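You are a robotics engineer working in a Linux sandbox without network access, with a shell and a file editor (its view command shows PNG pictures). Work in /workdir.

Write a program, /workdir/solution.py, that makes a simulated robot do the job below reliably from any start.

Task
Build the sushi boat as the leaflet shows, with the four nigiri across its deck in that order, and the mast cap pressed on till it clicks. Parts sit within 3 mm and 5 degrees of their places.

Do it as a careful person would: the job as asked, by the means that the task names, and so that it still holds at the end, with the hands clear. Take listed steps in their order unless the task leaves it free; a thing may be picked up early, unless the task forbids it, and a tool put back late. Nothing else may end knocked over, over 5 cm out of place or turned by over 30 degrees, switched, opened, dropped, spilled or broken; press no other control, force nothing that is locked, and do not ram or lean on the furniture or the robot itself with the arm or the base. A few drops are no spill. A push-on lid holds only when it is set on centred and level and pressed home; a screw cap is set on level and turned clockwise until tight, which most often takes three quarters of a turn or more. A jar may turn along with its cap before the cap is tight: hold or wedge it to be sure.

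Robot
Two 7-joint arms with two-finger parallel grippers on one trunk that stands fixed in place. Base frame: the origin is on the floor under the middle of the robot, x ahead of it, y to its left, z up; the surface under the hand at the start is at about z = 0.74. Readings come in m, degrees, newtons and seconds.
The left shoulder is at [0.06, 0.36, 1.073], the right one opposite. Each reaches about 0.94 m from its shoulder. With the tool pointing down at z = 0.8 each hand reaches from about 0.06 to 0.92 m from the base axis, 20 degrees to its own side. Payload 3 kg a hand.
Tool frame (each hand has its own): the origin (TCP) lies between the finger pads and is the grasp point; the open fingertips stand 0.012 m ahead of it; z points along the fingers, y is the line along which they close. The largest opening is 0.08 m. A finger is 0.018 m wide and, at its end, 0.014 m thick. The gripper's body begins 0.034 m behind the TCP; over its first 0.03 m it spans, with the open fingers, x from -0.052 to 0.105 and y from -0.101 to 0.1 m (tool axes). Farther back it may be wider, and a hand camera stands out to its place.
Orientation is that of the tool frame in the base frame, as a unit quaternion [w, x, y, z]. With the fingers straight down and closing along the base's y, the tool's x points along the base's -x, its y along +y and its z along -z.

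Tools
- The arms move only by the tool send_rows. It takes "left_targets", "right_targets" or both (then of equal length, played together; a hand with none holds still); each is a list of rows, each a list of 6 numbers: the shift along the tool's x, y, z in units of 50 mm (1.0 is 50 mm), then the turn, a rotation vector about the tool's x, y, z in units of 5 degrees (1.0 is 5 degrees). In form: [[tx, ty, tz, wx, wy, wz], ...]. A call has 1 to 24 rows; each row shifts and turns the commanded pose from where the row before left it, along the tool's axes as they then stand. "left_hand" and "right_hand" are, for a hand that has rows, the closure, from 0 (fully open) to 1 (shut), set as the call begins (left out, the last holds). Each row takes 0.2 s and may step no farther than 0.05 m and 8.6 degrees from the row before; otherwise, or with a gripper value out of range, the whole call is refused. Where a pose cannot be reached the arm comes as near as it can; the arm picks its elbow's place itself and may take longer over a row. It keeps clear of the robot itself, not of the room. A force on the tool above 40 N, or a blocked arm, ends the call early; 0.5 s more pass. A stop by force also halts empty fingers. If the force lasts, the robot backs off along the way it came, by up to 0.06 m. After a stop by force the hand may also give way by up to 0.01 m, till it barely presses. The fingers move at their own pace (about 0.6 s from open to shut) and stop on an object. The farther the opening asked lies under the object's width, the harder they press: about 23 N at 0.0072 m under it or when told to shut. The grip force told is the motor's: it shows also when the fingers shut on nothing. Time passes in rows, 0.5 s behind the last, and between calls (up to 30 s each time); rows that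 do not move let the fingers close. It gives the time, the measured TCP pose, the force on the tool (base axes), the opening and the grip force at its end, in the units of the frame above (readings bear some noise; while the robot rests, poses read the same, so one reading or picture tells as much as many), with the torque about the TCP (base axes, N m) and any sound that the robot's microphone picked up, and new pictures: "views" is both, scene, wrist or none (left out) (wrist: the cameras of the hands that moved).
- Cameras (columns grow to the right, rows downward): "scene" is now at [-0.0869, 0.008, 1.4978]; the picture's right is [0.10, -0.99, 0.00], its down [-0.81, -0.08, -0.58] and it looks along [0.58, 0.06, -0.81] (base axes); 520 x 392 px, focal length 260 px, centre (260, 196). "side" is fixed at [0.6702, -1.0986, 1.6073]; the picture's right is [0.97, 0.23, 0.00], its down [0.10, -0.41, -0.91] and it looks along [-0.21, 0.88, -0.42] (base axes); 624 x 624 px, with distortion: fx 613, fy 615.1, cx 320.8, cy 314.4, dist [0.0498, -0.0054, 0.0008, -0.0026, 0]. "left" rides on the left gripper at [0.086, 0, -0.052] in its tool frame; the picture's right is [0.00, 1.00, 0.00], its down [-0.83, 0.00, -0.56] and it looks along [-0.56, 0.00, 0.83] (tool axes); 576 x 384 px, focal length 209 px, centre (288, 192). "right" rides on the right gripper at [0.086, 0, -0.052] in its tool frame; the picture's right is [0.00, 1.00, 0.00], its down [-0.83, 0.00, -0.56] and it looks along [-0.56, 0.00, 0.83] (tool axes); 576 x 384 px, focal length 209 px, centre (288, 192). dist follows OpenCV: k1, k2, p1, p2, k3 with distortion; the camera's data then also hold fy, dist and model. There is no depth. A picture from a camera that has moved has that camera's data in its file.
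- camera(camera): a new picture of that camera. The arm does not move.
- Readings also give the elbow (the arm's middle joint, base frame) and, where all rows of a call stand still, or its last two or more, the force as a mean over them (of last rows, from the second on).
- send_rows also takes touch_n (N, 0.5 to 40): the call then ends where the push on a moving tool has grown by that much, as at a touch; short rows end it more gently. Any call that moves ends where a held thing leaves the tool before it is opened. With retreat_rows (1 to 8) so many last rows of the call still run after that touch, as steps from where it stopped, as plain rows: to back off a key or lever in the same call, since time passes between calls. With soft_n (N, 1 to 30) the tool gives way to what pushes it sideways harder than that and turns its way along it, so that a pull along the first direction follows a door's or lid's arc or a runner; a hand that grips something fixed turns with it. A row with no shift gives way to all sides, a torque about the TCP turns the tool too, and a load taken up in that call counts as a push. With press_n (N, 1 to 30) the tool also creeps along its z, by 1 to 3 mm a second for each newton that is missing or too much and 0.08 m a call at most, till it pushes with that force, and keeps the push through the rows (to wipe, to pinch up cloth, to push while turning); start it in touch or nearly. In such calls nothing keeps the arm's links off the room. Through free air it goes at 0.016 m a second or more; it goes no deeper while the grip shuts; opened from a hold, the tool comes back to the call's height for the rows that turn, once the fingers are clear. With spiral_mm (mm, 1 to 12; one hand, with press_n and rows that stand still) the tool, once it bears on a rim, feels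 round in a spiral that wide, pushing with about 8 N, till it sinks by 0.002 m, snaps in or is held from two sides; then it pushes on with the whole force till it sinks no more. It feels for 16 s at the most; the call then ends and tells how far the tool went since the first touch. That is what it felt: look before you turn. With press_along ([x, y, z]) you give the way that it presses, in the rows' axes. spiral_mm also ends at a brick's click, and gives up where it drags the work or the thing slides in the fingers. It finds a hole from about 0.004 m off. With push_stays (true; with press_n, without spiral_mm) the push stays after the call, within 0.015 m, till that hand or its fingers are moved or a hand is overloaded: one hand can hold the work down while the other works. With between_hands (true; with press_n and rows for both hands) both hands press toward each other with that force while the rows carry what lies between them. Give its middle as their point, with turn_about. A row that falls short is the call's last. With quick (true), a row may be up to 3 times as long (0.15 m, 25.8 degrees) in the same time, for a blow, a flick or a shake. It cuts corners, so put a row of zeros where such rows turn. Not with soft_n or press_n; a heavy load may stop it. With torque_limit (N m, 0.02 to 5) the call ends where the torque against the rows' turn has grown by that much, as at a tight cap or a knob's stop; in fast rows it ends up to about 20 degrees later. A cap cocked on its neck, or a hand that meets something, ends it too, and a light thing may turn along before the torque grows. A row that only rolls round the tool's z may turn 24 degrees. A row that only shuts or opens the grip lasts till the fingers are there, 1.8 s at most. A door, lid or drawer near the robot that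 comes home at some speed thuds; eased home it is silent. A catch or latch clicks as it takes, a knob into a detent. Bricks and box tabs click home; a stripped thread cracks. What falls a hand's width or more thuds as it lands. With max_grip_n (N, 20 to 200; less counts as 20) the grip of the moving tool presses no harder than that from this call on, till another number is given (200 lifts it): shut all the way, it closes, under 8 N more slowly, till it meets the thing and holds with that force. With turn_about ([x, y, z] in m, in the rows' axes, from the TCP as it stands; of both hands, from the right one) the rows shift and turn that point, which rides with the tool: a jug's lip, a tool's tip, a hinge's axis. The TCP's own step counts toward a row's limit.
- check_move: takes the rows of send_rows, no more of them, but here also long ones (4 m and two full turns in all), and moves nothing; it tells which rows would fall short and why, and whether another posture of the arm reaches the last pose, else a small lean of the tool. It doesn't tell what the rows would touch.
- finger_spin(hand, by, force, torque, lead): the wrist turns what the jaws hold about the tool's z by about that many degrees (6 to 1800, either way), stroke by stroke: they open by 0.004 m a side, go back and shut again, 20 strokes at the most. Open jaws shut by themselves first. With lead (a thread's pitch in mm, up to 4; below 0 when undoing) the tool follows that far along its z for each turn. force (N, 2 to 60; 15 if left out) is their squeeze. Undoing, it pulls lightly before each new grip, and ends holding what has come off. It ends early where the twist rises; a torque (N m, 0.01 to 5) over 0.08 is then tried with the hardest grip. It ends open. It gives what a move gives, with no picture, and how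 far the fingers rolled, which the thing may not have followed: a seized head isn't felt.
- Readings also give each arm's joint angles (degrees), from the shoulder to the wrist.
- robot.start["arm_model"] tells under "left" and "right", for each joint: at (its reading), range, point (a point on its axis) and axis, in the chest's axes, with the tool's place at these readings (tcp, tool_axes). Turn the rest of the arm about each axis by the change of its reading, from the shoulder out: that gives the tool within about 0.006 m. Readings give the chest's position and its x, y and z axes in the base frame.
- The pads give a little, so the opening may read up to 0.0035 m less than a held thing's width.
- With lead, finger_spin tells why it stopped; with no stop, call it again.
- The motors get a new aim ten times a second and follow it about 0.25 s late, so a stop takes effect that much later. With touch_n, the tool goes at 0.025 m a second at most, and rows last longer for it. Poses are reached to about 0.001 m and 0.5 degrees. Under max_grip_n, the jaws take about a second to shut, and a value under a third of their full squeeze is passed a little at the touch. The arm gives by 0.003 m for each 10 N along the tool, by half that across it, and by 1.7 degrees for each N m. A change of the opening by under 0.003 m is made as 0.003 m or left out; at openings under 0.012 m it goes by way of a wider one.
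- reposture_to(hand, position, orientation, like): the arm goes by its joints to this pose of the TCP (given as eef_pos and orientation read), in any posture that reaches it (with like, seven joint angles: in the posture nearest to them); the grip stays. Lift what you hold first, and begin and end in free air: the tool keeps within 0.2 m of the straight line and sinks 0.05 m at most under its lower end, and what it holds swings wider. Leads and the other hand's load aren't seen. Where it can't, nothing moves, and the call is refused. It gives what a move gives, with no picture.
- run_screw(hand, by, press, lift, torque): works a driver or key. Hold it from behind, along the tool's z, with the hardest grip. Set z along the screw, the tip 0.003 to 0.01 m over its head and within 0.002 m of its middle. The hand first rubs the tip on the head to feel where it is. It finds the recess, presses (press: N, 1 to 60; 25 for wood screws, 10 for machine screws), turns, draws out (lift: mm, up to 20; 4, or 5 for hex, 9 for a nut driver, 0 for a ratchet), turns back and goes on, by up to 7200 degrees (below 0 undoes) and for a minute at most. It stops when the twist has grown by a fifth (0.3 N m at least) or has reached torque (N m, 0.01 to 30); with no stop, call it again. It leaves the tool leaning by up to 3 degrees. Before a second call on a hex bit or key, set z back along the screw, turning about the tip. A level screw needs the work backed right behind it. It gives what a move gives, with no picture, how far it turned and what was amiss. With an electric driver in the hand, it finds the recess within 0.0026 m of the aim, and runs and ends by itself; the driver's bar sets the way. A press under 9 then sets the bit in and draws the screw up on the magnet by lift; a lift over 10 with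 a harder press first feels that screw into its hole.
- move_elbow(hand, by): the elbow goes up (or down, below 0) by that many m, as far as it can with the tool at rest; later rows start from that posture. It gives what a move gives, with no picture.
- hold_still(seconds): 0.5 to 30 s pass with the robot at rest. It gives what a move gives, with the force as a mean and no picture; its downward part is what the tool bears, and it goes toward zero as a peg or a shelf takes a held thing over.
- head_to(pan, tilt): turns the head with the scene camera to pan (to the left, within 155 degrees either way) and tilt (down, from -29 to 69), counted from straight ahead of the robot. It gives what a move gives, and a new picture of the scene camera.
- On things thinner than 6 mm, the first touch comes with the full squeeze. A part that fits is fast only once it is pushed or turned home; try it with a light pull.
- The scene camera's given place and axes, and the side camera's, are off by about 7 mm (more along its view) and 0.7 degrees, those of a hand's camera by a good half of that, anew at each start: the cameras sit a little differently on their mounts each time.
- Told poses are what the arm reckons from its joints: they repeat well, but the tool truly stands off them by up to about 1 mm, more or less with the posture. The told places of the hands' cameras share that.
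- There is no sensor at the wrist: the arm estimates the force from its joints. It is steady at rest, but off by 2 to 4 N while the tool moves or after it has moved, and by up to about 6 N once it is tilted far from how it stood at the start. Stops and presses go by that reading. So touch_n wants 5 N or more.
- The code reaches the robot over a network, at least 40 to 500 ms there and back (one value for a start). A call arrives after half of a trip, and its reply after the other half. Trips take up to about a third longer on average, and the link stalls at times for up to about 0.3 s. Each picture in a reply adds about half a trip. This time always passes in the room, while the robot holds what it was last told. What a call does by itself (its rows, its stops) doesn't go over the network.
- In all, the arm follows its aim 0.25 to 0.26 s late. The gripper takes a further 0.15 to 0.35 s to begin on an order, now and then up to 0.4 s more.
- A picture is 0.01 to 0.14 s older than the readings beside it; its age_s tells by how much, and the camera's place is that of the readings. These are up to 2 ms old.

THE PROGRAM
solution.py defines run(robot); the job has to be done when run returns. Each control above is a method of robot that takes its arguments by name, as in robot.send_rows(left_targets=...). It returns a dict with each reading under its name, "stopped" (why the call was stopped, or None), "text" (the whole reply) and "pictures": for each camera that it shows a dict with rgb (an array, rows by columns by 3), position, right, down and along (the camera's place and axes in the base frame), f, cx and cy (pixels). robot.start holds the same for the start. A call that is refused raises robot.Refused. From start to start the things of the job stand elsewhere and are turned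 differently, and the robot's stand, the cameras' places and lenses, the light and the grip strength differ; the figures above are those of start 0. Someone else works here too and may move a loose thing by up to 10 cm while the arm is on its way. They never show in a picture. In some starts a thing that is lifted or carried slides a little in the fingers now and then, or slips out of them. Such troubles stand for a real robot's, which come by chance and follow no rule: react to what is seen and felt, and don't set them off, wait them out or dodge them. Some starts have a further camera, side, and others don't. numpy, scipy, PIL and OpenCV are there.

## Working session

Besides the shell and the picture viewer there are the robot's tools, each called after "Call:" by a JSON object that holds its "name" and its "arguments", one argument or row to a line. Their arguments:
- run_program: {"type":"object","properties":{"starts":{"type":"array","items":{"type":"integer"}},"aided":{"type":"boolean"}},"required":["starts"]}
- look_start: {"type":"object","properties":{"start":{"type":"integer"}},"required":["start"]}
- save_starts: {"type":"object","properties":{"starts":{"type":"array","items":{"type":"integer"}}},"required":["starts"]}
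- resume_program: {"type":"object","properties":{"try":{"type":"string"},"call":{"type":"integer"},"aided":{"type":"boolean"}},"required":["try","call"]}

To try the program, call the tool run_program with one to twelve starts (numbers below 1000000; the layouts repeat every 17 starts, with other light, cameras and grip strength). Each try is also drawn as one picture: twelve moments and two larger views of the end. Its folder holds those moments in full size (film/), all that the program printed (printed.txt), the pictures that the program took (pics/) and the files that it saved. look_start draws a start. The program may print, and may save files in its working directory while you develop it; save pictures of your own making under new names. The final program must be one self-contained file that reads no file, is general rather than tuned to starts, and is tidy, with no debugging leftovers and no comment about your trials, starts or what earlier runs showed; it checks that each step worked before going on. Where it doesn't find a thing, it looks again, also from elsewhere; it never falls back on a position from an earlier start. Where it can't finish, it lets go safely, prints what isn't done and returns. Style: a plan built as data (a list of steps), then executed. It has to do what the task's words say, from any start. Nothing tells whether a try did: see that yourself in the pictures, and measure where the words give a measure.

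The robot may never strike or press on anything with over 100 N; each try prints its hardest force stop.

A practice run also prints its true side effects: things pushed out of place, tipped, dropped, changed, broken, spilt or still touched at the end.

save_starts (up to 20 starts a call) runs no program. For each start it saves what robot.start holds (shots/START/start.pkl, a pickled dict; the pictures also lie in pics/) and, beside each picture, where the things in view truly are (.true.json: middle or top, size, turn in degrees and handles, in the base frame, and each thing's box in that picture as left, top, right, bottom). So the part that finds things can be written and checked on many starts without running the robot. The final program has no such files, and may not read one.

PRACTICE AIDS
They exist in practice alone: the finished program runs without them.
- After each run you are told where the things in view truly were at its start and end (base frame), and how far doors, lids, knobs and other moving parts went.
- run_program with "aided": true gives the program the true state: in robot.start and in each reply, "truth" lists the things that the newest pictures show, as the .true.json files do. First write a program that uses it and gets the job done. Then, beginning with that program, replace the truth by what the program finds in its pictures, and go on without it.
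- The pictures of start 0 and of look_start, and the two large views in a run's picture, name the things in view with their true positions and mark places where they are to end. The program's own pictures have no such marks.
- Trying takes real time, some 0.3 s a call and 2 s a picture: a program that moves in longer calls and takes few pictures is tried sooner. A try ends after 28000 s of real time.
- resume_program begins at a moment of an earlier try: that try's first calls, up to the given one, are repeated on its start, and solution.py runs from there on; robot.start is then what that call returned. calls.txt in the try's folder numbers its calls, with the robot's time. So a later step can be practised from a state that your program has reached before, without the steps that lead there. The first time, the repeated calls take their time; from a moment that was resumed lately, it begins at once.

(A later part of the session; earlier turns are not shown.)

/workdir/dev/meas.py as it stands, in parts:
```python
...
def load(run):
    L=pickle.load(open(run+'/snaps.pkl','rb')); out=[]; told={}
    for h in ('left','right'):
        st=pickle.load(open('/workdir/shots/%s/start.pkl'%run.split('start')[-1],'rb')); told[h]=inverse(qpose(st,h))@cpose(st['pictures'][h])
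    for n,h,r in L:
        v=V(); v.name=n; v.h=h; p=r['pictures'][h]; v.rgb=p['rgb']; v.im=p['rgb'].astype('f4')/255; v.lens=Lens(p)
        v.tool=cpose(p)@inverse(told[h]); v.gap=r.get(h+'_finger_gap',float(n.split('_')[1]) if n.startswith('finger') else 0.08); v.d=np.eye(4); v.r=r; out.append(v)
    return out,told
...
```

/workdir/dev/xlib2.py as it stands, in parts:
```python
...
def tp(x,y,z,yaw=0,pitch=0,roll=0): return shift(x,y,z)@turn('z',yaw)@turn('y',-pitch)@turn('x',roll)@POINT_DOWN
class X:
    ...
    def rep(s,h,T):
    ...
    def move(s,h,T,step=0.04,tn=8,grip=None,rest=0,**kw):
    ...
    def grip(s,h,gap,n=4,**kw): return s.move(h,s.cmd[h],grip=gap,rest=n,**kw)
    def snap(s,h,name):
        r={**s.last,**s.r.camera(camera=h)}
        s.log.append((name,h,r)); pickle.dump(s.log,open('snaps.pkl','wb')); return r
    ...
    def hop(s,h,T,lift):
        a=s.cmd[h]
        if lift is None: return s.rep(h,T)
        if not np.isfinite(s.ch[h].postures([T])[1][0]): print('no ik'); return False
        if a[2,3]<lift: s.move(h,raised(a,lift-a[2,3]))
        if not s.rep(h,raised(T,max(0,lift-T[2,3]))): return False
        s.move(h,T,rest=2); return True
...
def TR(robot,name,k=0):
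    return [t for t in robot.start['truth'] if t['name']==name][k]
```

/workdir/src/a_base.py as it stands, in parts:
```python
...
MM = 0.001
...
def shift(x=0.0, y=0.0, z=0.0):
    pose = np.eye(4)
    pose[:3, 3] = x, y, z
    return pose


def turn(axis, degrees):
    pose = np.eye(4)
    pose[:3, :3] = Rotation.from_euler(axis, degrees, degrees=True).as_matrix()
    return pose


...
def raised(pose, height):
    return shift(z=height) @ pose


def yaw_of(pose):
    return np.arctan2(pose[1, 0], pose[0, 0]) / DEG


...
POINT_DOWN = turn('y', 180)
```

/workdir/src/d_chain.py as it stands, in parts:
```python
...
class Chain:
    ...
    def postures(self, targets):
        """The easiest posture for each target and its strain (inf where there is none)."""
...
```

```bash
cd /workdir; cat dev/xlib2.py dev/meas.py dev/m_hull.py dev/m_parts.py dev/sheet.py
```

```text
import pickle
CAM0=shift(0.086,0,-0.052); CAM0[:3,:3]=np.array([[0,1,0],[-0.827,0,-0.562],[-0.562,0,0.827]]).T
CAM0[:3,:3]=Rotation.from_matrix(CAM0[:3,:3]).as_matrix()
def tp(x,y,z,yaw=0,pitch=0,roll=0): return shift(x,y,z)@turn('z',yaw)@turn('y',-pitch)@turn('x',roll)@POINT_DOWN
class X:
    def __init__(s,robot):
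        s.r=robot; s.last=robot.start; s.log=[]
        ch=shift(*robot.start['chest position'])
        s.ch={h:Chain(robot.start['arm_model'][h],ch) for h in ('left','right')}
        s.cmd={h:s.pose(h) for h in s.ch}
    def pose(s,h):
        q=s.last[h+'_orientation']; T=shift(*s.last[h+'_eef_pos']); T[:3,:3]=Rotation.from_quat([q[1],q[2],q[3],q[0]]).as_matrix(); return T
    def rep(s,h,T):
        q,c=s.ch[h].postures([T])
        if not np.isfinite(c[0]): print('no ik'); return False
        qt=Rotation.from_matrix(T[:3,:3]).as_quat()
        try: s.last=s.r.reposture_to(hand=h,position=T[:3,3].tolist(),orientation=[float(qt[3]),*map(float,qt[:3])],like=(q[0]/DEG).tolist())
        except s.r.Refused as e: print('refused',e); return False
        s.cmd[h]=T
        print('rep',h,np.round(T[:3,3],3),np.round(to_vector(inverse(T)@s.pose(h))/[MM,MM,MM,DEG,DEG,DEG],1),np.round(s.last[h+'_joint angles']-q[0]/DEG),s.last['stopped'],s.last['time_s'])
        return True
    def move(s,h,T,step=0.04,tn=8,grip=None,rest=0,**kw):
        d,a=apart(s.cmd[h],T); n=int(max(1,np.ceil(d/step),np.ceil(a/tn)))
        P=[between(s.cmd[h],T,i/n) for i in range(n+1)]
        rows=[(to_vector(inverse(a)@b)/np.array([.05]*3+[5*DEG]*3)).tolist() for a,b in zip(P,P[1:])]+[[0]*6]*rest
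        if grip is not None: kw[h+'_hand']=float(np.clip(1-grip/0.08,0,1))
        for i in range(0,len(rows),24):
            s.last=s.r.send_rows(**{h+'_targets':rows[i:i+24]},**kw)
            if s.last['stopped']: break
        s.cmd[h]=s.pose(h) if s.last['stopped'] else T
        print('move',h,np.round(T[:3,3],4),np.round((s.pose(h)-T)[:3,3]/MM,1),round(apart(T,s.pose(h))[1],2),'F',s.last[h+'_contact_force'],'gap',s.last[h+'_finger_gap'],s.last[h+'_finger_force'],s.last['stopped'],s.last['time_s'],s.last.get('sound',''))
        return s.last
    def grip(s,h,gap,n=4,**kw): return s.move(h,s.cmd[h],grip=gap,rest=n,**kw)
    def snap(s,h,name):
        r={**s.last,**s.r.camera(camera=h)}
        s.log.append((name,h,r)); pickle.dump(s.log,open('snaps.pkl','wb')); return r
    def vp(s,target,dist,yaw,elev,roll=0):
        T=tp(0,0,0,yaw,55.8-elev,roll); C=T@CAM0
        return shift(*(np.array(target)-C[:3,2]*dist-C[:3,3]))@T
    def hop(s,h,T,lift):
        a=s.cmd[h]
        if lift is None: return s.rep(h,T)
        if not np.isfinite(s.ch[h].postures([T])[1][0]): print('no ik'); return False
        if a[2,3]<lift: s.move(h,raised(a,lift-a[2,3]))
        if not s.rep(h,raised(T,max(0,lift-T[2,3]))): return False
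        s.move(h,T,rest=2); return True
    def look(s,h,target,dist,yaw,elev,name,lift=None):
        if s.hop(h,s.vp(target,dist,yaw,elev),lift): return s.snap(h,name)
def TR(robot,name,k=0):
    return [t for t in robot.start['truth'] if t['name']==name][k]
"""dev: bundle adjustment with free shape parameters"""
import sys,pickle,time
src=''.join(open(f'/workdir/src/{f}.py').read() for f in ('a_base','b_shape','c_edges'))
exec(src)
np.set_printoptions(precision=2,suppress=True,linewidth=200)
def qpose(r,h):
    q=r[h+'_orientation']; T=shift(*r[h+'_eef_pos']); T[:3,:3]=Rotation.from_quat([q[1],q[2],q[3],q[0]]).as_matrix(); return T
def cpose(p):
    T=shift(*p['position']); T[:3,:3]=Rotation.from_matrix(np.array([p['right'],p['down'],p['along']]).T).as_matrix(); return T
class V: pass
def load(run):
    L=pickle.load(open(run+'/snaps.pkl','rb')); out=[]; told={}
    for h in ('left','right'):
        st=pickle.load(open('/workdir/shots/%s/start.pkl'%run.split('start')[-1],'rb')); told[h]=inverse(qpose(st,h))@cpose(st['pictures'][h])
    for n,h,r in L:
        v=V(); v.name=n; v.h=h; p=r['pictures'][h]; v.rgb=p['rgb']; v.im=p['rgb'].astype('f4')/255; v.lens=Lens(p)
        v.tool=cpose(p)@inverse(told[h]); v.gap=r.get(h+'_finger_gap',float(n.split('_')[1]) if n.startswith('finger') else 0.08); v.d=np.eye(4); v.r=r; out.append(v)
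    return out,told
def finger_occ(gap):
    g=gap*500
    S=[]
    for s in (-1,1):
        S.append(Solid([(i*11,s*(g+y),z) for i in (-1,1) for y,z in ((-1,13),(15,13),(-1,-8),(17,-8))],drawn=False))
        S.append(Solid([(i*12,s*(g+y),z) for i in (-1,1) for y,z in ((5,-8),(17,-8),(5,-36),(29,-36),(29,-22))],drawn=False))
    S.append(Solid(block(32,103,-100,-32),drawn=False))
    return Shape(S)
_fo={}
def FO(gap):
    k=round(gap,3)
    if k not in _fo: _fo[k]=finger_occ(k)
    return _fo[k]
class Par:
    """parametric shape: build(p)->(list of (corners,kw), lines)"""
    def __init__(s,build,p,step=2.0):
        s.build=build; s.p=dict(p); s.step=step; s.make()
    def make(s):
        so,li=s.build(s.p); s.shape=sh=Shape([Solid(c,**k) for c,k in so],li,s.step)
        def ends(so,li):
            E=[(np.array(c,float)[i]*MM,np.array(c,float)[j]*MM) for (c,k),S in zip(so,sh.solids) if S.drawn for i,j,_,_ in S.edges]+[(np.array(a)*MM,np.array(b)*MM) for a,b in li]
            return np.array(E)[sh.edge_numbers.astype(int)]
        E=ends(so,li); t=(np.linalg.norm(sh.points-E[:,0],axis=1)/np.linalg.norm(E[:,1]-E[:,0],axis=1))[:,None]
        s.D={}
        for k in s.p:
            q=dict(s.p); q[k]+=1; E2=ends(*s.build(q)); s.D[k]=E2[:,0]*(1-t)+E2[:,1]*t-sh.points
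def bundle(views,mount,par,pose,free,reaches=(8,6,4,3,2,2,1.5,1.5),fit_mount=False,pose_sig=(10,10,10,5,5,5),view_sig=(0.3,0.05),intool=False,others=(),verbose=True,psig=3.0,occ=True):
    hs=sorted(set(v.h for v in views)); nf=len(free); N=6+nf+6*len(hs)+6*len(views); p0=dict(par.p); pose0=pose.copy(); m0={h:mount[h].copy() for h in hs}
    sc=np.array([MM]*3+[DEG]*3)
    for it,reach in enumerate(reaches):
        A=np.zeros((N,N)); b=np.zeros(N); allr=[]
        for vi,v in enumerate(views):
            P=par(v) if callable(par) else par; sh=P.shape
            cam=mount[v.h] if intool else v.tool@v.d@mount[v.h]
            rel=inverse(cam)@pose
            oth=[(s_,inverse(cam)@p_) for s_,p_ in others]+([(FO(v.gap),inverse(mount[v.h]))] if occ else [])
            ix=visible_edges(sh,rel,v.lens,oth)
            if len(ix)<5: v.dbg=None; continue
            pts=apply(rel,sh.points[ix]); px,nm=edge_normals(pts,sh.tangents[ix]@rel[:3,:3].T,v.lens)
            off,mag=find_edges(v.im,px,nm,reach)
            w=np.minimum(1,mag/0.12)**2*np.where(crowded(px,nm,sh.edge_numbers[ix]),0.1,1)/(1+(off/(0.3*reach))**2)**2/0.6**2
            v.dbg=(px,nm,off,w); allr.append(off[w>0.5])
            g=pixel_slopes(pts,nm,v.lens); J=np.zeros((len(ix),N))
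            go=g@rel[:3,:3]; J[:,:6]=np.c_[go,np.cross(sh.points[ix],go)]*sc
            for k,key in enumerate(free): J[:,6+k]=(go*P.D[key][ix]).sum(1)
            o=6+nf+6*hs.index(v.h); J[:,o:o+6]=-np.c_[g,np.cross(pts,g)]*sc
            if not intool:
                gt=g@mount[v.h][:3,:3].T; o=6+nf+6*len(hs)+6*vi; J[:,o:o+6]=-np.c_[gt,np.cross(apply(mount[v.h],pts),gt)]*sc
            A+=J.T@(J*w[:,None]); b+=J.T@(w*off)
        sig=np.r_[pose_sig,[psig]*nf,([4]*3+[0.6]*3 if fit_mount else [1e-4]*6)*len(hs),([view_sig[0]]*3+[view_sig[1]]*3)*len(views)]
        cur=np.r_[to_vector(inverse(pose0)@pose)/sc,[par.p[k]-p0[k] for k in free],np.ravel([to_vector(inverse(m0[h])@mount[h])/sc for h in hs]),np.ravel([to_vector(v.d)/sc for v in views])]
        A+=np.diag(1/sig**2); b-=cur/sig**2
        x=np.linalg.solve(A,b); sd=np.sqrt(np.diag(np.linalg.inv(A)))
        pose=pose@from_vector(x[:6]*sc)
        for k,key in enumerate(free): par.p[key]+=x[6+k]
        for i,h in enumerate(hs): o=6+nf+6*i; mount[h]=mount[h]@from_vector(x[o:o+6]*sc)
        for i,v in enumerate(views): o=6+nf+6*len(hs)+6*i; v.d=v.d@from_vector(x[o:o+6]*sc)
        if free: par.make()
    r=np.concatenate(allr)
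    if verbose:
        print('n',len(r),'rms px %.2f'%np.sqrt((r**2).mean()),'pose',(pose[:3,3]/MM),Rotation.from_matrix(pose[:3,:3]).as_euler('ZYX',degrees=True))
        print('  '.join(f'{k}={par.p[k]:.2f}({sd[6+i]:.2f})' for i,k in enumerate(free)))
    return pose
def draw(views,out,cols=3,scale=2,size=None):
    ims=[]
    for v in views:
        if getattr(v,'dbg',None) is None: continue
        px,nm,off,w=v.dbg
        im=cv2.resize((255*(v.rgb[...,::-1]/255.)**0.8).astype('u1'),None,fx=scale,fy=scale,interpolation=cv2.INTER_CUBIC)
        for p,ww in zip(px,w): cv2.circle(im,tuple(np.round(((p+.5)*scale-.5)*8).astype(int)),7,(0,255,0) if ww>0.5 else (255,0,255),-1,cv2.LINE_AA,3)
        if size:
            c=(px.min(0)+px.max(0))/2*scale; im=cv2.getRectSubPix(im,size,(round(c[0])+.5,round(c[1])+.5))
        im=np.ascontiguousarray(im[::-1,::-1]); cv2.putText(im,v.name,(5,20),0,0.6,(0,255,255),2); ims.append(im)
    while len(ims)%cols: ims.append(ims[0]*0)
    cv2.imwrite(out,np.vstack([np.hstack(ims[i:i+cols]) for i in range(0,len(ims),cols)]))
exec(open('/workdir/dev/meas.py').read())
def hullb(p):
    xs=[p[f'x{i}'] for i in range(8)]; ys=[p[f'y{i}'] for i in range(8)]
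    out=[(x,y) for x,y in zip(xs,ys)]
    a,b,w=p['r0'],p['r1'],p['rw']; D=-p['depth']
    def slab(pts,z0,z1): return [(x,y,z) for x,y in pts for z in (z0,z1)]
    mir=lambda P:[(x,s*y) for x,y in P for s in (-1,1)]
    nd=dict(drawn=False)
    so=[(slab(mir(out),-20,D),nd),(slab(mir(out[:2]+[(a,66)]),D,0),nd),(slab(mir([(b,66)]+out[5:]),D,0),nd)]
    for s in (-1,1): so.append((slab([(a,s*w),(b,s*w),(b,s*66),(a,s*66)],D,0),nd))
    c=p['pegx']; h=p['peg']
    so.append((block(h,h,0,p['pegh1'],c)+ring(p['pegt'],p['pegt'],p['pegh'],c),{}))
    so.append((block(p['sock'],p['sock'],0,p['sockh'],p['sockx']),{}))
    for x in (p['pin0'],p['pin1']):
        for s in (-1,1): so.append((lathe([(p['pinr'],0),(p['pinr'],p['pinh']-1.2),(p['pinr']-1,p['pinh'])],x,s*p['piny']),dict(smooth=True)))
    so.append(([(x,s*6,z) for x,z in ((174,0),(204,0),(226,28),(216,35)) for s in (-1,1)],nd))
    loop=lambda P:list(zip(P,P[1:]+P[:1]))
    li=loop([(x,y,0) for x,y in out]+[(x,-y,0) for x,y in out[::-1]])
    li+=loop([(a,w,0),(b,w,0),(b,-w,0),(a,-w,0)])+loop([(a,w,D),(b,w,D),(b,-w,D),(a,-w,D)])
    k=p['hole']; x=p['sockx']; z=p['sockh']
    li+=loop([(x-k,k,z),(x+k,k,z),(x+k,-k,z),(x-k,-k,z)])
    return so,li
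P=dict(r0=-149,r1=59,rw=47,depth=10,pegx=-191,peg=10,pegt=8.5,pegh1=7,pegh=9,sock=15.5,sockh=16,sockx=113,hole=5.5,pin0=-119,pin1=29,piny=61,pinr=2.5,pinh=9)
for i,(x,y) in enumerate([(-223,50),(-184,63.5),(-137,72),(-43,76),(46,73),(104,58),(163,34),(215,3)]): P[f'x{i}']=x; P[f'y{i}']=y
if __name__=='__main__':
    views,told=load('runs/006_start2'); mount={h:m.copy() for h,m in told.items()}
    hv=[v for v in views if v.name.startswith('hull')]
    par=Par(hullb,P)
    pose=shift(0.605,0.024,0.79)@turn('z',-90)
    t=time.time()
    pose=bundle(hv,mount,par,pose,[],reaches=(12,10,8,6,4),fit_mount=True)
    free=[k for k in P if k not in ('x0',)]
    pose=bundle(hv,mount,par,pose,free,reaches=(4,4,3,3,2,2,1.5,1.5),fit_mount=True)
    print(time.time()-t)
    for h in mount: print(h,to_vector(inverse(told[h])@mount[h])/np.array([MM]*3+[DEG]*3), mount[h][:3,3]/MM)
    for v in hv: print(v.h,v.name,to_vector(v.d)/np.array([MM]*3+[DEG]*3))
    pickle.dump((mount,par.p,pose),open('dev/hull_fit.pkl','wb'))
    draw([hv[i] for i in (0,6,9,12,-1,-2)],'v/a.png',cols=2,scale=1.7)
exec(open('/workdir/dev/meas.py').read())
views,told=load('runs/006_start2'); mount,_,hullpose=pickle.load(open('dev/hull_fit.pkl','rb'))
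loop=lambda P:list(zip(P,P[1:]+P[:1]))
sel=lambda n:[v for v in views if v.name.startswith(n)]
nd=dict(drawn=False); sm=dict(smooth=True)
def go(name,vs,build,P,pose,fixed=(),step=1.5,size=(300,300),scale=3,out=None,**kw):
    print('==',name); par=Par(build,P,step)
    kw.setdefault('pose_sig',(3,3,0.5,0.2,0.2,3))
    pose=bundle(vs,mount,par,pose,[],reaches=(6,4,3),verbose=False,**kw)
    pose=bundle(vs,mount,par,pose,[k for k in P if k not in fixed],reaches=(4,4,3,3,2,2,1.5,1.5),**kw)
    draw(vs,f'v/fit_{name}.png',cols=len(vs) if len(vs)<7 else 5,scale=scale,size=size); return pose,par
which=sys.argv[1:]
if 'cabin' in which:
    def cabin(p):
        so=[(block(p['w'],p['w'],0,p['h']),{}),(block(p['peg'],p['peg'],p['h'],p['h1'])+ring(p['pt'],p['pt'],p['h2']),{})]
        return so,[]
    go('cabin',sel('boat cabin'),cabin,dict(w=22,h=38,peg=8,pt=6,h1=44,h2=46),shift(.571,.301,.741)@turn('z',154),others=[(Shape([Solid(block(220,74,-30,0))]),hullpose)])
if 'roof' in which:
    def roof(p):
        return [(block(p['w'],p['w'],0,p['h'])+ring(p['t'],p['t'],p['h2']),{}),(lathe([(p['kr'],p['h2']),(p['kr'],p['h2']+2),(0.5,p['h3'])]),sm)],[]
    go('roof',sel('cabin roof'),roof,dict(w=27,h=9,t=4,h2=26,kr=3.3,h3=33),shift(.597,.471,.741)@turn('z',114),size=(320,320))
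if 'nigiri' in which:
    def nig(p):
        top=[(s*p['w'],y,p['h']-p['drop']*(y/p['l'])**2) for s in (-1,1) for y in p['l']*np.linspace(-1,1,9)]
        top+=[(s*p['w'],t*p['l2'],p['hb']) for s in (-1,1) for t in (-1,1)]
        rice=ring(p['rw']-3,p['rl']-3,0)+block(p['rw'],p['rl'],3,16)
        return [(top,{}),(rice,nd)],[]
    P=dict(w=13,l=30,l2=29,h=26,drop=6,hb=14,rw=10.5,rl=22)
    go('prawn',sel('prawn'),nig,P,shift(.393,.254,.741)@turn('z',176),fixed=('rw','rl'),size=(400,400))
    go('omelette',sel('omelette'),nig,P,shift(.393,.44,.741)@turn('z',-70),fixed=('rw','rl'),size=(400,400))
if 'deck' in which:
    def deck(p):
        return [(block(p['l'],p['w'],0,p['t']),{})]+[(block(p['ht'],p['hw'],p['t'],p['h'],s*p['hx']),{}) for s in (-1,1)],[]
    go('deck',sel('bamboo'),deck,dict(l=104.5,w=47.5,t=10,ht=4,hw=36,h=28,hx=98),shift(.458,-.065,.741)@turn('z',-90),size=(640,400),scale=1.8,step=2)
if 'rail' in which:
    def rail(p):
        return [(block(p['l'],p['w'],p['h1'],p['h']),{}),(block(p['l2'],p['w2'],0,p['h1']),{})],[]
    go('rail',sel('boat rail'),rail,dict(l=87,w=6,h1=19,h=25,l2=84,w2=5.5),shift(.376,-.298,.741)@turn('z',92),size=(640,400),scale=2,step=2)
if 'cap' in which:
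    def cap(p):
        return [(lathe([(p['r'],0),(p['r'],p['h'])]),sm),(lathe([(p['r0'],p['h']),(p['r1'],14),(p['r2'],17),(p['r3'],20),(p['r4'],23.5),(0.5,p['top'])]),sm)],[]
    go('cap',sel('mast cap'),cap,dict(r=8,h=11,r0=7,r1=9,r2=9.5,r3=8.3,r4=5,top=27),shift(.765,-.254,.750)@turn('z',61+180)@turn('y',85)@shift(z=-.0135),step=1,scale=5,pose_sig=(2,2,2,5,2,0.01))
if 'stand' in which:
    vs=sel('stand')
    def mast(p):
        return [(block(p['a'],p['a'],22,p['c0']),{}),(block(p['c'],p['c'],p['c0'],p['c1']),{}),(block(p['u'],p['u'],p['c1'],p['u1'])+ring(p['u2'],p['u2'],p['u1']+3),{}),(lathe([(p['r'],p['u1']+3),(p['r'],p['top']-1.5),(p['r']-1.2,p['top'])]),sm)],[]
    mp,mpar=go('mast',vs,mast,dict(a=5.7,c=9,c0=68,c1=72,u=4,u1=167,u2=3.3,r=3,top=181),shift(.575,-.335,.745)@turn('z',-90),size=(300,600),scale=3,pose_sig=(2,2,0.01,1,1,3),psig=5)
    def sail(p):
        return [(block(p['l'],p['w'],p['t0'],p['h']),{}),(block(p['l2'],p['w'],0,p['b']),{})]+[([(i*a,s*y,z) for i in (-1,1) for y in (p['y0'],p['y1']) for a,z in ((p['cl'],p['b']),(p['cl2'],p['t0']))],{}) for s in (-1,1)],loop([(p['k'],p['k'],p['h']),(-p['k'],p['k'],p['h']),(-p['k'],-p['k'],p['h']),(p['k'],-p['k'],p['h'])])
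    oth=[(mpar.shape,mp)]
    sp,spar=go('sail',vs,sail,dict(l=46,w=7,t0=80,h=86,l2=44,b=6,y0=5,y1=6.5,cl=42,cl2=42,k=4.5),shift(.66,-.297,.767)@turn('z',-90),size=(380,400),scale=2.5,others=oth,pose_sig=(2,2,0.5,1,1,3))
    def stand(p): return [(block(p['l'],p['w'],0,p['h']),{})],[]
    go('stand',vs,stand,dict(l=52,w=59,h=26),shift(.616,-.3,.741)@turn('z',-90),size=(380,400),scale=2,others=oth+[(spar.shape,sp)],psig=5)
if 'finger' in which:
    class FP:
        def __init__(s,P): s.p=dict(P); s.make()
        def make(s): s.c={}
        def __call__(s,v):
            if v.gap not in s.c:
                def b(p):
                    g=v.gap*500; li=[]
                    for k in (-1,1):
                        Y=lambda y:k*(g+y)
                        li+=[((p['x'],Y(1),p['tip']),(p['x'],Y(p['o']-1),p['tip'])),((-p['x'],Y(1),p['back']),(-p['x'],Y(p['pad']-1),p['back'])),
                             ((p['x'],Y(p['pad']),p['back']+1),(p['x'],Y(p['pad']),p['tip']-1)),((p['x'],Y(p['o']),p['back']+1),(p['x'],Y(p['o']),p['tip']-1)),
                             ((p['x2'],Y(p['o1']),-7),(p['x2'],Y(p['o2']),-19))]
                    return [(block(1,1,-200,-190),nd)],li
                s.c[v.gap]=Par(b,s.p,1.0)
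            return s.c[v.gap]
    for h in ('left','right'):
        vs=[v for v in sel('finger') if v.h==h]
        fp=FP(dict(x=8.75,tip=12.3,back=-6.2,pad=8.5,o=13.5,x2=10,o1=14.5,o2=23))
        p=bundle(vs,mount,fp,np.eye(4),[],reaches=(4,3,3),intool=True,occ=False,pose_sig=(1,1,1,.01,.01,.01))
        p=bundle(vs,mount,fp,np.eye(4),list(fp.p),reaches=(4,3,3,2,2,1.5,1.5),intool=True,occ=False,pose_sig=(1,1,.01,.3,.01,.3))
        draw(vs,f'v/fit_finger_{h}.png',cols=2,scale=3,size=(900,300))
import sys,pickle,cv2,numpy as np
def sheet(run,names,out,crop=None,scale=2.0,cols=2,gamma=0.8):
    L=pickle.load(open(f'{run}/snaps.pkl','rb'))
    ims=[]
    for i,(n,h,r) in enumerate(L):
        if i in names:
            im=r['pictures'][h]['rgb'][::-1,::-1,::-1]
            if crop: im=im[crop[1]:crop[3],crop[0]:crop[2]]
            im=cv2.resize(np.ascontiguousarray(im),None,fx=scale,fy=scale,interpolation=cv2.INTER_CUBIC)
            im=(255*(im/255.)**gamma).astype('u1')
            cv2.putText(im,f'{i} {n}',(5,20),0,0.7,(0,255,255),2); ims.append(im)
    while len(ims)%cols: ims.append(ims[0]*0)
    cv2.imwrite(out,np.vstack([np.hstack(ims[i:i+cols]) for i in range(0,len(ims),cols)]))
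```

View /workdir/start0/pics/000_scene.png

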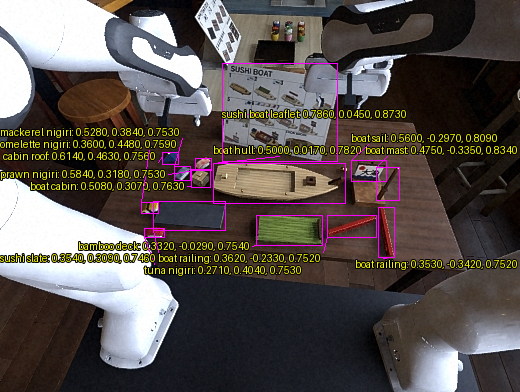

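View /workdir/start0/pics/000_side.png

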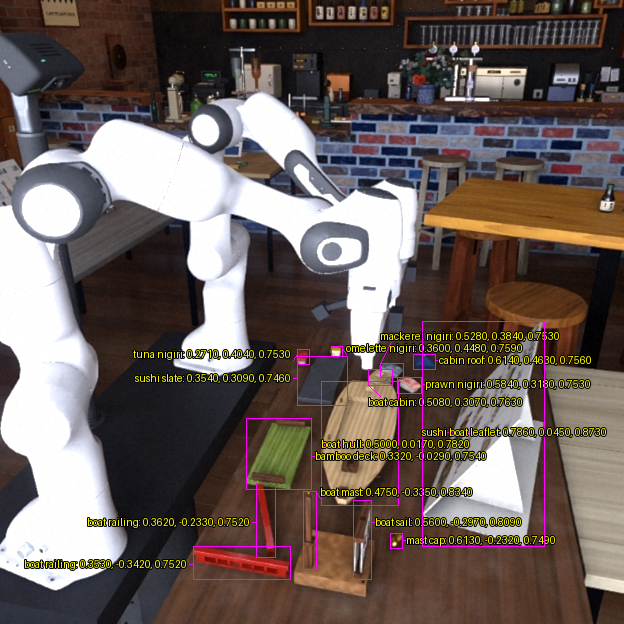

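```bash
cd /workdir; cat shots/0/pics/000_scene.true.json | head -c 6000; ls runs/006_start2 runs/006_start2/film; python3 - <<'E'
import pickle
s=pickle.load(open('shots/0/start.pkl','rb'))
print(s.keys()); print(s['arm_model']['right']); print(s['text'])
E
```

```text
{"time_s": 0.0, "things": [{"name": "boat hull", "centre": [0.5, 0.017, 0.782], "size": [0.452, 0.152, 0.085], "yaw": -89.0, "tilt": 0, "foot_top_z": [0.74, 0.825], "box": [213, 163, 345, 203]}, {"name": "bamboo deck", "centre": [0.332, -0.029, 0.754], "size": [0.209, 0.095, 0.028], "yaw": 92.0, "tilt": 0, "foot_top_z": [0.74, 0.768], "box": [256, 215, 322, 245]}, {"name": "boat cabin", "centre": [0.508, 0.307, 0.763], "size": [0.044, 0.044, 0.046], "yaw": -22.0, "tilt": 0, "foot_top_z": [0.74, 0.786], "box": [191, 169, 210, 187]}, {"name": "cabin roof", "centre": [0.614, 0.463, 0.756], "size": [0.054, 0.054, 0.033], "yaw": -170.0, "tilt": 0, "foot_top_z": [0.74, 0.773], "box": [162, 152, 178, 164]}, {"name": "boat railing", "centre": [0.362, -0.233, 0.752], "size": [0.174, 0.012, 0.025], "yaw": 115.0, "tilt": 0, "foot_top_z": [0.74, 0.765], "box": [327, 215, 376, 237]}, {"name": "boat railing", "centre": [0.353, -0.342, 0.752], "size": [0.174, 0.012, 0.025], "yaw": -180.0, "tilt": 0, "foot_top_z": [0.74, 0.765], "box": [378, 207, 394, 257]}, {"name": "boat mast", "centre": [0.475, -0.335, 0.834], "size": [0.018, 0.018, 0.181], "yaw": -90.0, "tilt": 0, "foot_top_z": [0.744, 0.925], "box": [376, 167, 399, 200]}, {"name": "boat sail", "centre": [0.56, -0.297, 0.809], "size": [0.092, 0.014, 0.086], "yaw": -90.0, "tilt": 0, "foot_top_z": [0.766, 0.852], "box": [351, 160, 386, 181]}, {"name": "tuna nigiri", "centre": [0.271, 0.404, 0.753], "size": [0.027, 0.06, 0.026], "yaw": -174.0, "tilt": 0, "foot_top_z":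 [0.74, 0.766], "box": [144, 228, 164, 237]}, {"name": "omelette nigiri", "centre": [0.36, 0.448, 0.759], "size": [0.027, 0.06, 0.026], "yaw": -171.0, "tilt": 17, "foot_top_z": [0.737, 0.78], "box": [141, 202, 158, 213]}, {"name": "prawn nigiri", "centre": [0.584, 0.318, 0.753], "size": [0.027, 0.06, 0.026], "yaw": -128.0, "tilt": 0, "foot_top_z": [0.74, 0.766], "box": [195, 158, 211, 170]}, {"name": "mackerel nigiri", "centre": [0.528, 0.384, 0.753], "size": [0.027, 0.06, 0.026], "yaw": -113.0, "tilt": 0, "foot_top_z": [0.74, 0.766], "box": [174, 166, 190, 180]}, {"name": "mast cap", "centre": [0.613, -0.232, 0.749], "size": [0.019, 0.019, 0.027], "yaw": 76.0, "tilt": 85, "foot_top_z": [0.739, 0.76]}, {"name": "sushi slate", "centre": [0.354, 0.309, 0.746], "size": [0.23, 0.09, 0.012], "yaw": -90.0, "tilt": 0, "foot_top_z": [0.74, 0.752], "box": [153, 201, 225, 230]}, {"name": "sushi boat leaflet", "centre": [0.786, 0.045, 0.873], "size": [0.42, 0.193, 0.265], "yaw": -100.0, "tilt": 0, "foot_top_z": [0.74, 1.005], "box": [222, 63, 337, 161]}]}runs/006_start2:
calls.txt
film
film.png
pics
printed.txt
snaps.pkl
solution.py

runs/006_start2/film:
00_0s.png
01_24s.png
02_42s.png
03_67s.png
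04_91s.png
05_119s.png
06_139s.png
07_178s.png
08_222s.png
09_279s.png
10_329s.png
11_403s.png
dict_keys(['stopped', 'text', 'time_s', 'left_eef_pos', 'left_orientation', 'left_contact_force', 'left_moment', 'left_finger_gap', 'left_finger_force', 'left_joint angles', 'left_elbow', 'right_eef_pos', 'right_orientation', 'right_contact_force', 'right_moment', 'right_finger_gap', 'right_finger_force', 'right_joint angles', 'right_elbow', 'chest position', 'chest axes', 'head pan, tilt', 'pictures', 'arm_model'])
{'at': [21.19, -2.93, 4.45, 119.54, 0.23, 63.4, 25.48], 'range': [[-164.0, 164.0], [-99.0, 99.0], [-164.0, 164.0], [6.0, 174.0], [-164.0, 164.0], [-33.0, 179.0], [-209.0, 119.0]], 'point': [[0.06, -0.36, 0.0], [0.06, -0.36, 0.0], [0.0449, -0.3658, 0.3156], [0.1192, -0.3302, 0.3198], [0.4622, -0.166, 0.2215], [0.4622, -0.166, 0.2215], [0.5416, -0.1281, 0.1145]], 'axis': [[0.0, 0.0, 1.0], [-0.3615, 0.9324, 0.0], [-0.0477, -0.0185, 0.9987], [-0.4327, 0.9015, -0.004], [0.8068, 0.3852, -0.448], [-0.431, 0.9023, -0.0004], [-0.0001, -0.0005, -1.0]], 'slides': [False, False, False, False, False, False, False], 'tcp': [0.5416, -0.1282, 0.0145], 'tool_axes': [[-1.0, -0.0009, 0.0001], [-0.0009, 1.0, -0.0005], [-0.0001, -0.0005, -1.0]]}
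time_s: 0.0
left_eef_pos: [0.5305, 0.3266, 1.0034]
left_orientation: [0.0, 0.0, 1.0, 0.0]
left_contact_force: [0.0, 0.0, 0.0]
left_moment: [0.0, 0.0, 0.0]
left_finger_gap: 0.0799
left_finger_force: 0.1
left_joint angles: [-0.6, -7.9, 4.6, 138.4, 0.8, 49.6, 3.5]
left_elbow: [0.0982, 0.354, 1.397]
right_eef_pos: [0.5417, -0.1282, 1.0876]
right_orientation: [0.0, -0.001, 1.0, 0.0]
right_contact_force: [0.0, 0.0, 0.0]
right_moment: [0.0, 0.0, 0.0]
right_finger_gap: 0.0799
right_finger_force: 0.1
right_joint angles: [21.2, -2.9, 4.4, 119.5, 0.2, 63.4, 25.5]
right_elbow: [0.1192, -0.33, 1.393]
chest position: [0.0001, -0.0002, 1.0731]
chest axes: [[1.0, 0.0, 0.0], [0.0, 1.0, 0.0], [0.0, 0.0, 1.0]]
head pan, tilt: [5.9, 54.3]
```

```bash
cd /workdir; python3 - <<'E'
import pickle,cv2,numpy as np
L=pickle.load(open('runs/003_start0/snaps.pkl','rb'))
print([(i,n) for i,(n,h,r) in enumerate(L)])
n,h,r=L[-1]
im=r['pictures'][h]['rgb'][::-1,::-1,::-1]
cv2.imwrite('v/a.png',cv2.resize(np.ascontiguousarray(im),None,fx=2.5,fy=2.5,interpolation=cv2.INTER_CUBIC))
E
```

```text
[(0, 'leaf'), (1, 'leaf_0.1_0.11'), (2, 'leaf_-0.1_0.11'), (3, 'leaf_0.1_0.04'), (4, 'leaf_-0.1_0.04'), (5, 'leaf_0.1_-0.03'), (6, 'leaf_-0.1_-0.03')]
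```

View /workdir/v/a.png

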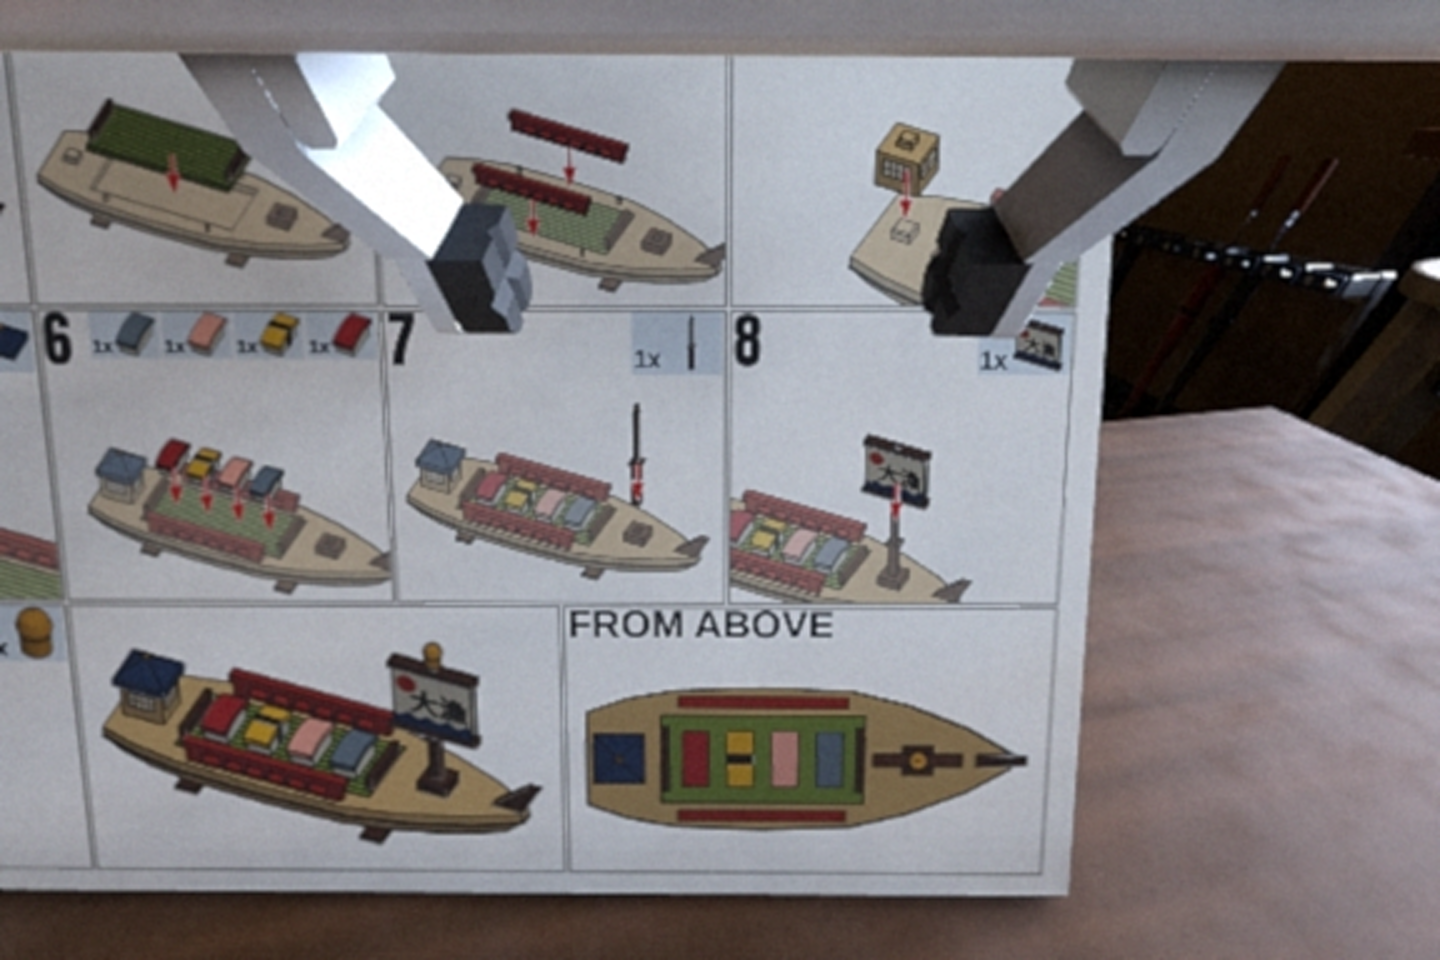

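View /workdir/runs/006_start2/film.png

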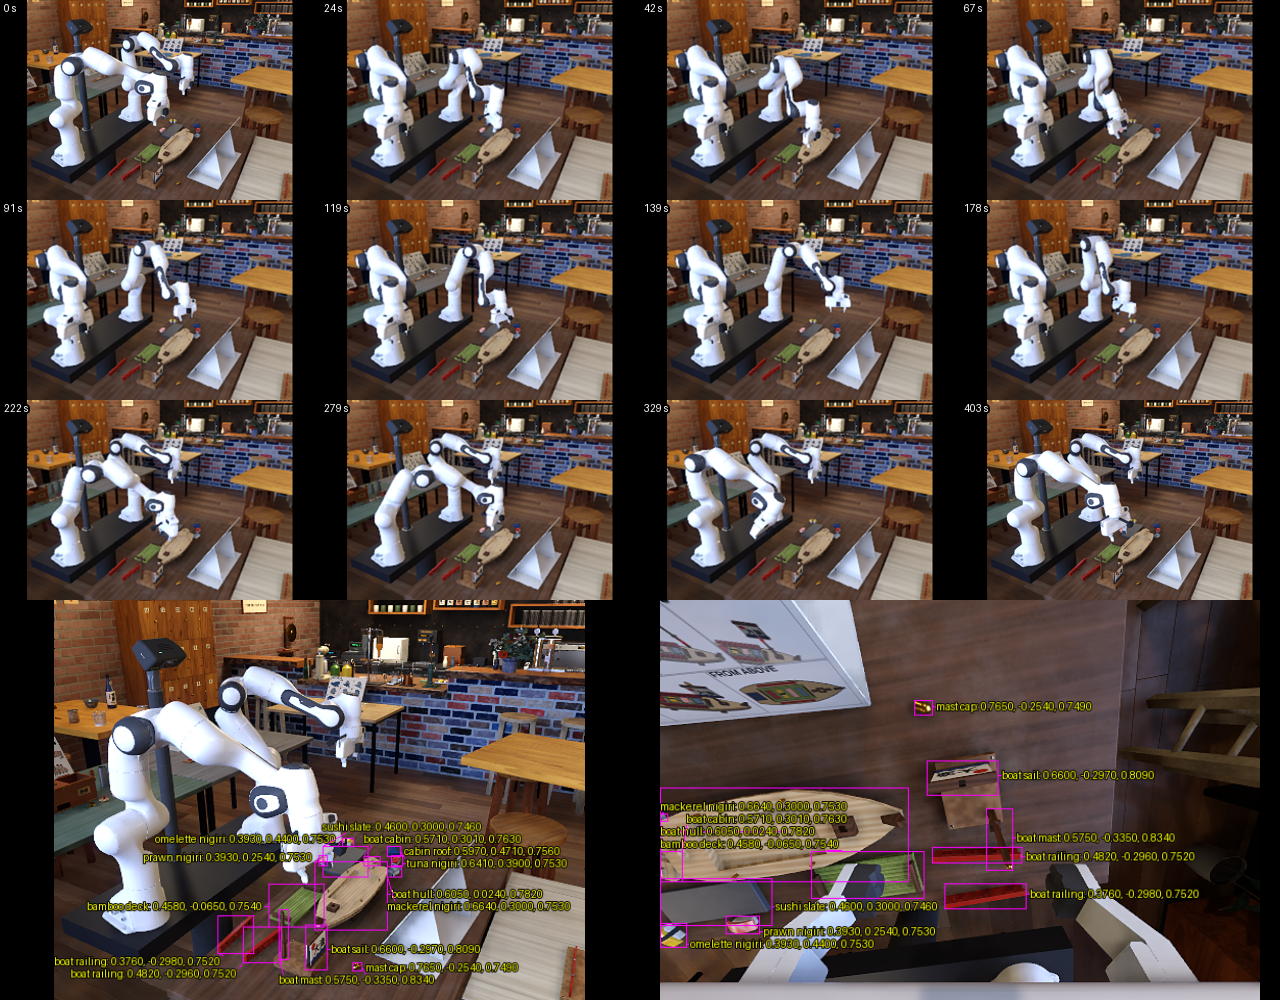

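```bash
cd /workdir; python3 - <<'E'
import pickle,json,numpy as np
exec(open('src/a_base.py').read())
m,p,pose=pickle.load(open('dev/hull_fit.pkl','rb'))
print(p); c=(p['r0']+p['r1'])/2
H=pose@shift(c*MM); print(H.round(5).tolist(), yaw_of(H))
for h in m: print(h,m[h].round(6).tolist())
for t in json.load(open('shots/2/pics/000_scene.true.json'))['things']: print(t)
E
```

```text
{'r0': np.float64(-147.70958818157717), 'r1': np.float64(62.419773482499046), 'rw': np.float64(48.034113224212035), 'depth': np.float64(11.944141902721672), 'pegx': np.float64(-190.86597856034257), 'peg': np.float64(10.045879979381537), 'pegt': np.float64(8.009455362441821), 'pegh1': np.float64(7.866931530226735), 'pegh': np.float64(9.910887884062106), 'sock': np.float64(16.002571954149488), 'sockh': np.float64(13.984424283781902), 'sockx': np.float64(117.56908205210674), 'hole': np.float64(6.140191937959855), 'pin0': np.float64(-117.75542344089979), 'pin1': np.float64(32.46654092558288), 'piny': np.float64(61.625244005536615), 'pinr': np.float64(2.885914273338345), 'pinh': np.float64(10.032321586595145), 'x0': -223, 'y0': np.float64(50.15379407986156), 'x1': np.float64(-182.79443807411192), 'y1': np.float64(64.22197903463247), 'x2': np.float64(-132.52832615381982), 'y2': np.float64(73.25299261364913), 'x3': np.float64(-42.47794070438884), 'y3': np.float64(76.29673455875293), 'x4': np.float64(47.44945453405088), 'y4': np.float64(73.23409815482235), 'x5': np.float64(107.3304593350963), 'y5': np.float64(58.33685671592053), 'x6': np.float64(167.27309719026076), 'y6': np.float64(34.364357628322864), 'x7': np.float64(217.59389536762495), 'y7': np.float64(5.3258018624463626)}
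[[0.0002, 1.0, 0.00139, 0.60511], [-1.0, 0.0002, -5e-05, 0.07107], [-5e-05, -0.00139, 1.0, 0.79147], [0.0, 0.0, 0.0, 1.0]] -89.98840466014703
left [[0.003832, -0.827341, -0.561686, 0.087559], [0.999982, 0.000636, 0.005887, 0.000914], [-0.004513, -0.561699, 0.827329, -0.053887], [0.0, 0.0, 0.0, 1.0]]
right [[0.001954, -0.828771, -0.559584, 0.087242], [0.999997, 0.000953, 0.00208, -0.002006], [-0.001191, -0.559587, 0.828771, -0.055086], [0.0, 0.0, 0.0, 1.0]]
{'name': 'boat hull', 'centre': [0.605, 0.024, 0.782], 'size': [0.452, 0.152, 0.085], 'yaw': -90.0, 'tilt': 0, 'foot_top_z': [0.74, 0.825], 'box': [255, 256, 327, 323]}
{'name': 'bamboo deck', 'centre': [0.458, -0.065, 0.754], 'size': [0.209, 0.095, 0.028], 'yaw': -90.0, 'tilt': 0, 'foot_top_z': [0.74, 0.768], 'box': [210, 278, 264, 320]}
{'name': 'boat cabin', 'centre': [0.571, 0.301, 0.763], 'size': [0.044, 0.044, 0.046], 'yaw': 154.0, 'tilt': 0, 'foot_top_z': [0.74, 0.786], 'box': [303, 251, 319, 260]}
{'name': 'cabin roof', 'centre': [0.597, 0.471, 0.756], 'size': [0.054, 0.054, 0.033], 'yaw': 114.0, 'tilt': 0, 'foot_top_z': [0.74, 0.773], 'box': [326, 241, 339, 251]}
{'name': 'boat railing', 'centre': [0.376, -0.298, 0.752], 'size': [0.174, 0.012, 0.025], 'yaw': 92.0, 'tilt': 0, 'foot_top_z': [0.74, 0.765], 'box': [160, 309, 195, 346]}
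{'name': 'boat railing', 'centre': [0.482, -0.296, 0.752], 'size': [0.174, 0.012, 0.025], 'yaw': 82.0, 'tilt': 0, 'foot_top_z': [0.74, 0.765], 'box': [185, 320, 222, 355]}
{'name': 'boat mast', 'centre': [0.575, -0.335, 0.834], 'size': [0.018, 0.018, 0.181], 'yaw': -90.0, 'tilt': 0, 'foot_top_z': [0.744, 0.925], 'box': [220, 303, 229, 352]}
{'name': 'boat sail', 'centre': [0.66, -0.297, 0.809], 'size': [0.092, 0.014, 0.086], 'yaw': -90.0, 'tilt': 0, 'foot_top_z': [0.766, 0.852], 'box': [246, 318, 267, 362]}
{'name': 'tuna nigiri', 'centre': [0.641, 0.39, 0.753], 'size': [0.027, 0.06, 0.026], 'yaw': 1.0, 'tilt': 0, 'foot_top_z': [0.74, 0.766], 'box': [330, 250, 341, 260]}
{'name': 'omelette nigiri', 'centre': [0.393, 0.44, 0.753], 'size': [0.027, 0.06, 0.026], 'yaw': -70.0, 'tilt': 0, 'foot_top_z': [0.74, 0.766], 'box': [279, 233, 293, 241]}
{'name': 'prawn nigiri', 'centre': [0.393, 0.254, 0.753], 'size': [0.027, 0.06, 0.026], 'yaw': 176.0, 'tilt': 0, 'foot_top_z': [0.74, 0.766], 'box': [259, 250, 272, 260]}
{'name': 'mackerel nigiri', 'centre': [0.664, 0.3, 0.753], 'size': [0.027, 0.06, 0.026], 'yaw': -16.0, 'tilt': 0, 'foot_top_z': [0.74, 0.766], 'box': [326, 261, 340, 271]}
{'name': 'mast cap', 'centre': [0.765, -0.254, 0.749], 'size': [0.019, 0.019, 0.027], 'yaw': 61.0, 'tilt': 85, 'foot_top_z': [0.739, 0.76], 'box': [292, 355, 301, 363]}
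{'name': 'sushi slate', 'centre': [0.46, 0.3, 0.746], 'size': [0.23, 0.09, 0.012], 'yaw': -90.0, 'tilt': 0, 'foot_top_z': [0.74, 0.752], 'box': [263, 241, 307, 271]}
{'name': 'sushi boat leaflet', 'centre': [0.897, 0.031, 0.873], 'size': [0.42, 0.193, 0.265], 'yaw': -95.0, 'tilt': 0, 'foot_top_z': [0.74, 1.005], 'box': [314, 229, 420, 372]}
```

```bash
cd /workdir; cat > dev/e5.py <<'E'
def OB(robot,name,k=0):
    t=TR(robot,name,k); return shift(t['centre'][0],t['centre'][1],t['foot_top_z'][0]+0.0005)@turn('z',t['yaw'])
def best(x,h,poses):
    c=sum(x.ch[h].postures(P)[1] for P in poses); return int(np.argmin(c))
def transfer(x,h,name,obj,dst,G,opening,rel,lift=0.06,hov=0.03,sym=(0,180),dsym=(0,180),grip=0.0,press=8,safe=0.93):
    print('=====',name)
    opts=[(obj@turn('z',a)@G,dst@turn('z',b)@G) for a in sym for b in dsym]
    A,B=opts[best(x,h,[[o[0] for o in opts],[o[1] for o in opts]])]
    x.hop(h,raised(A,0.05),max(safe,A[2,3]+0.05)); x.grip(h,opening); x.snap(h,name+'_pre')
    x.move(h,A,rest=2); x.snap(h,name+'_at'); x.grip(h,grip,n=6); x.snap(h,name+'_shut')
    x.move(h,raised(A,lift),rest=2,step=0.02); x.snap(h,name+'_up')
    x.hop(h,raised(B,hov),max(safe,B[2,3]+hov)); x.snap(h,name+'_hover')
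    r=x.move(h,raised(B,-0.006),step=0.005,touch_n=press); print(r['text'][:300]); x.snap(h,name+'_down')
    print('  rel to target',np.round((x.pose(h)-B)[:3,3]/MM,1))
    x.grip(h,rel,n=5); x.move(h,raised(x.cmd[h],0.05),rest=2); x.snap(h,name+'_done')
    return B
def run(robot):
    x=X(robot); H=shift(0.6051,0.0711,0.7912)@turn('z',-90)
    L,R='left','right'
    x.rep(L,tp(0.40,0.45,1.0))
    transfer(x,R,'deck',OB(robot,'bamboo deck'),H@shift(z=-0.012),shift(0.1003,0,0.026)@turn('z',90)@POINT_DOWN,0.03,0.02,sym=(0,),dsym=(0,))
    for k,s in ((0,1),(1,-1)):
        transfer(x,R,'rail%d'%k,OB(robot,'boat railing',k),H@shift(0,s*0.0616,0),shift(0,0,0.021)@POINT_DOWN,0.035,0.025)
    x.hop(R,tp(0.35,-0.45,1.02),1.02)
    q=(0,90,180,270)
    transfer(x,L,'cabin',OB(robot,'boat cabin'),H@shift(-0.148,0,0),shift(0,0,0.028)@POINT_DOWN,0.07,0.06,sym=(0,180),dsym=(0,180))
    transfer(x,L,'roof',OB(robot,'cabin roof'),H@shift(-0.148,0,0.038),shift(0,0,0.0135)@POINT_DOWN,0.075,0.07,sym=q,dsym=(0,180))
    for n,p,g in (('tuna',-0.069,0.0),('omelette',-0.023,0.056),('prawn',0.023,0.058),('mackerel',0.069,0.059)):
        transfer(x,L,n,OB(robot,n+' nigiri'),H@shift(p,0,0),shift(0,0,0.020)@POINT_DOWN,0.078,0.068,grip=g,press=5)
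    x.hop(L,tp(0.40,0.45,1.0),1.0)
    transfer(x,R,'mast',OB(robot,'boat mast'),H@shift(0.160,0,-0.008),shift(0,0,0.156)@POINT_DOWN,0.03,0.03,sym=q,dsym=q,hov=0.04,safe=1.02)
E
cat src/a_base.py src/d_chain.py dev/xlib2.py dev/e5.py > solution.py
```

```text
(no output)
```

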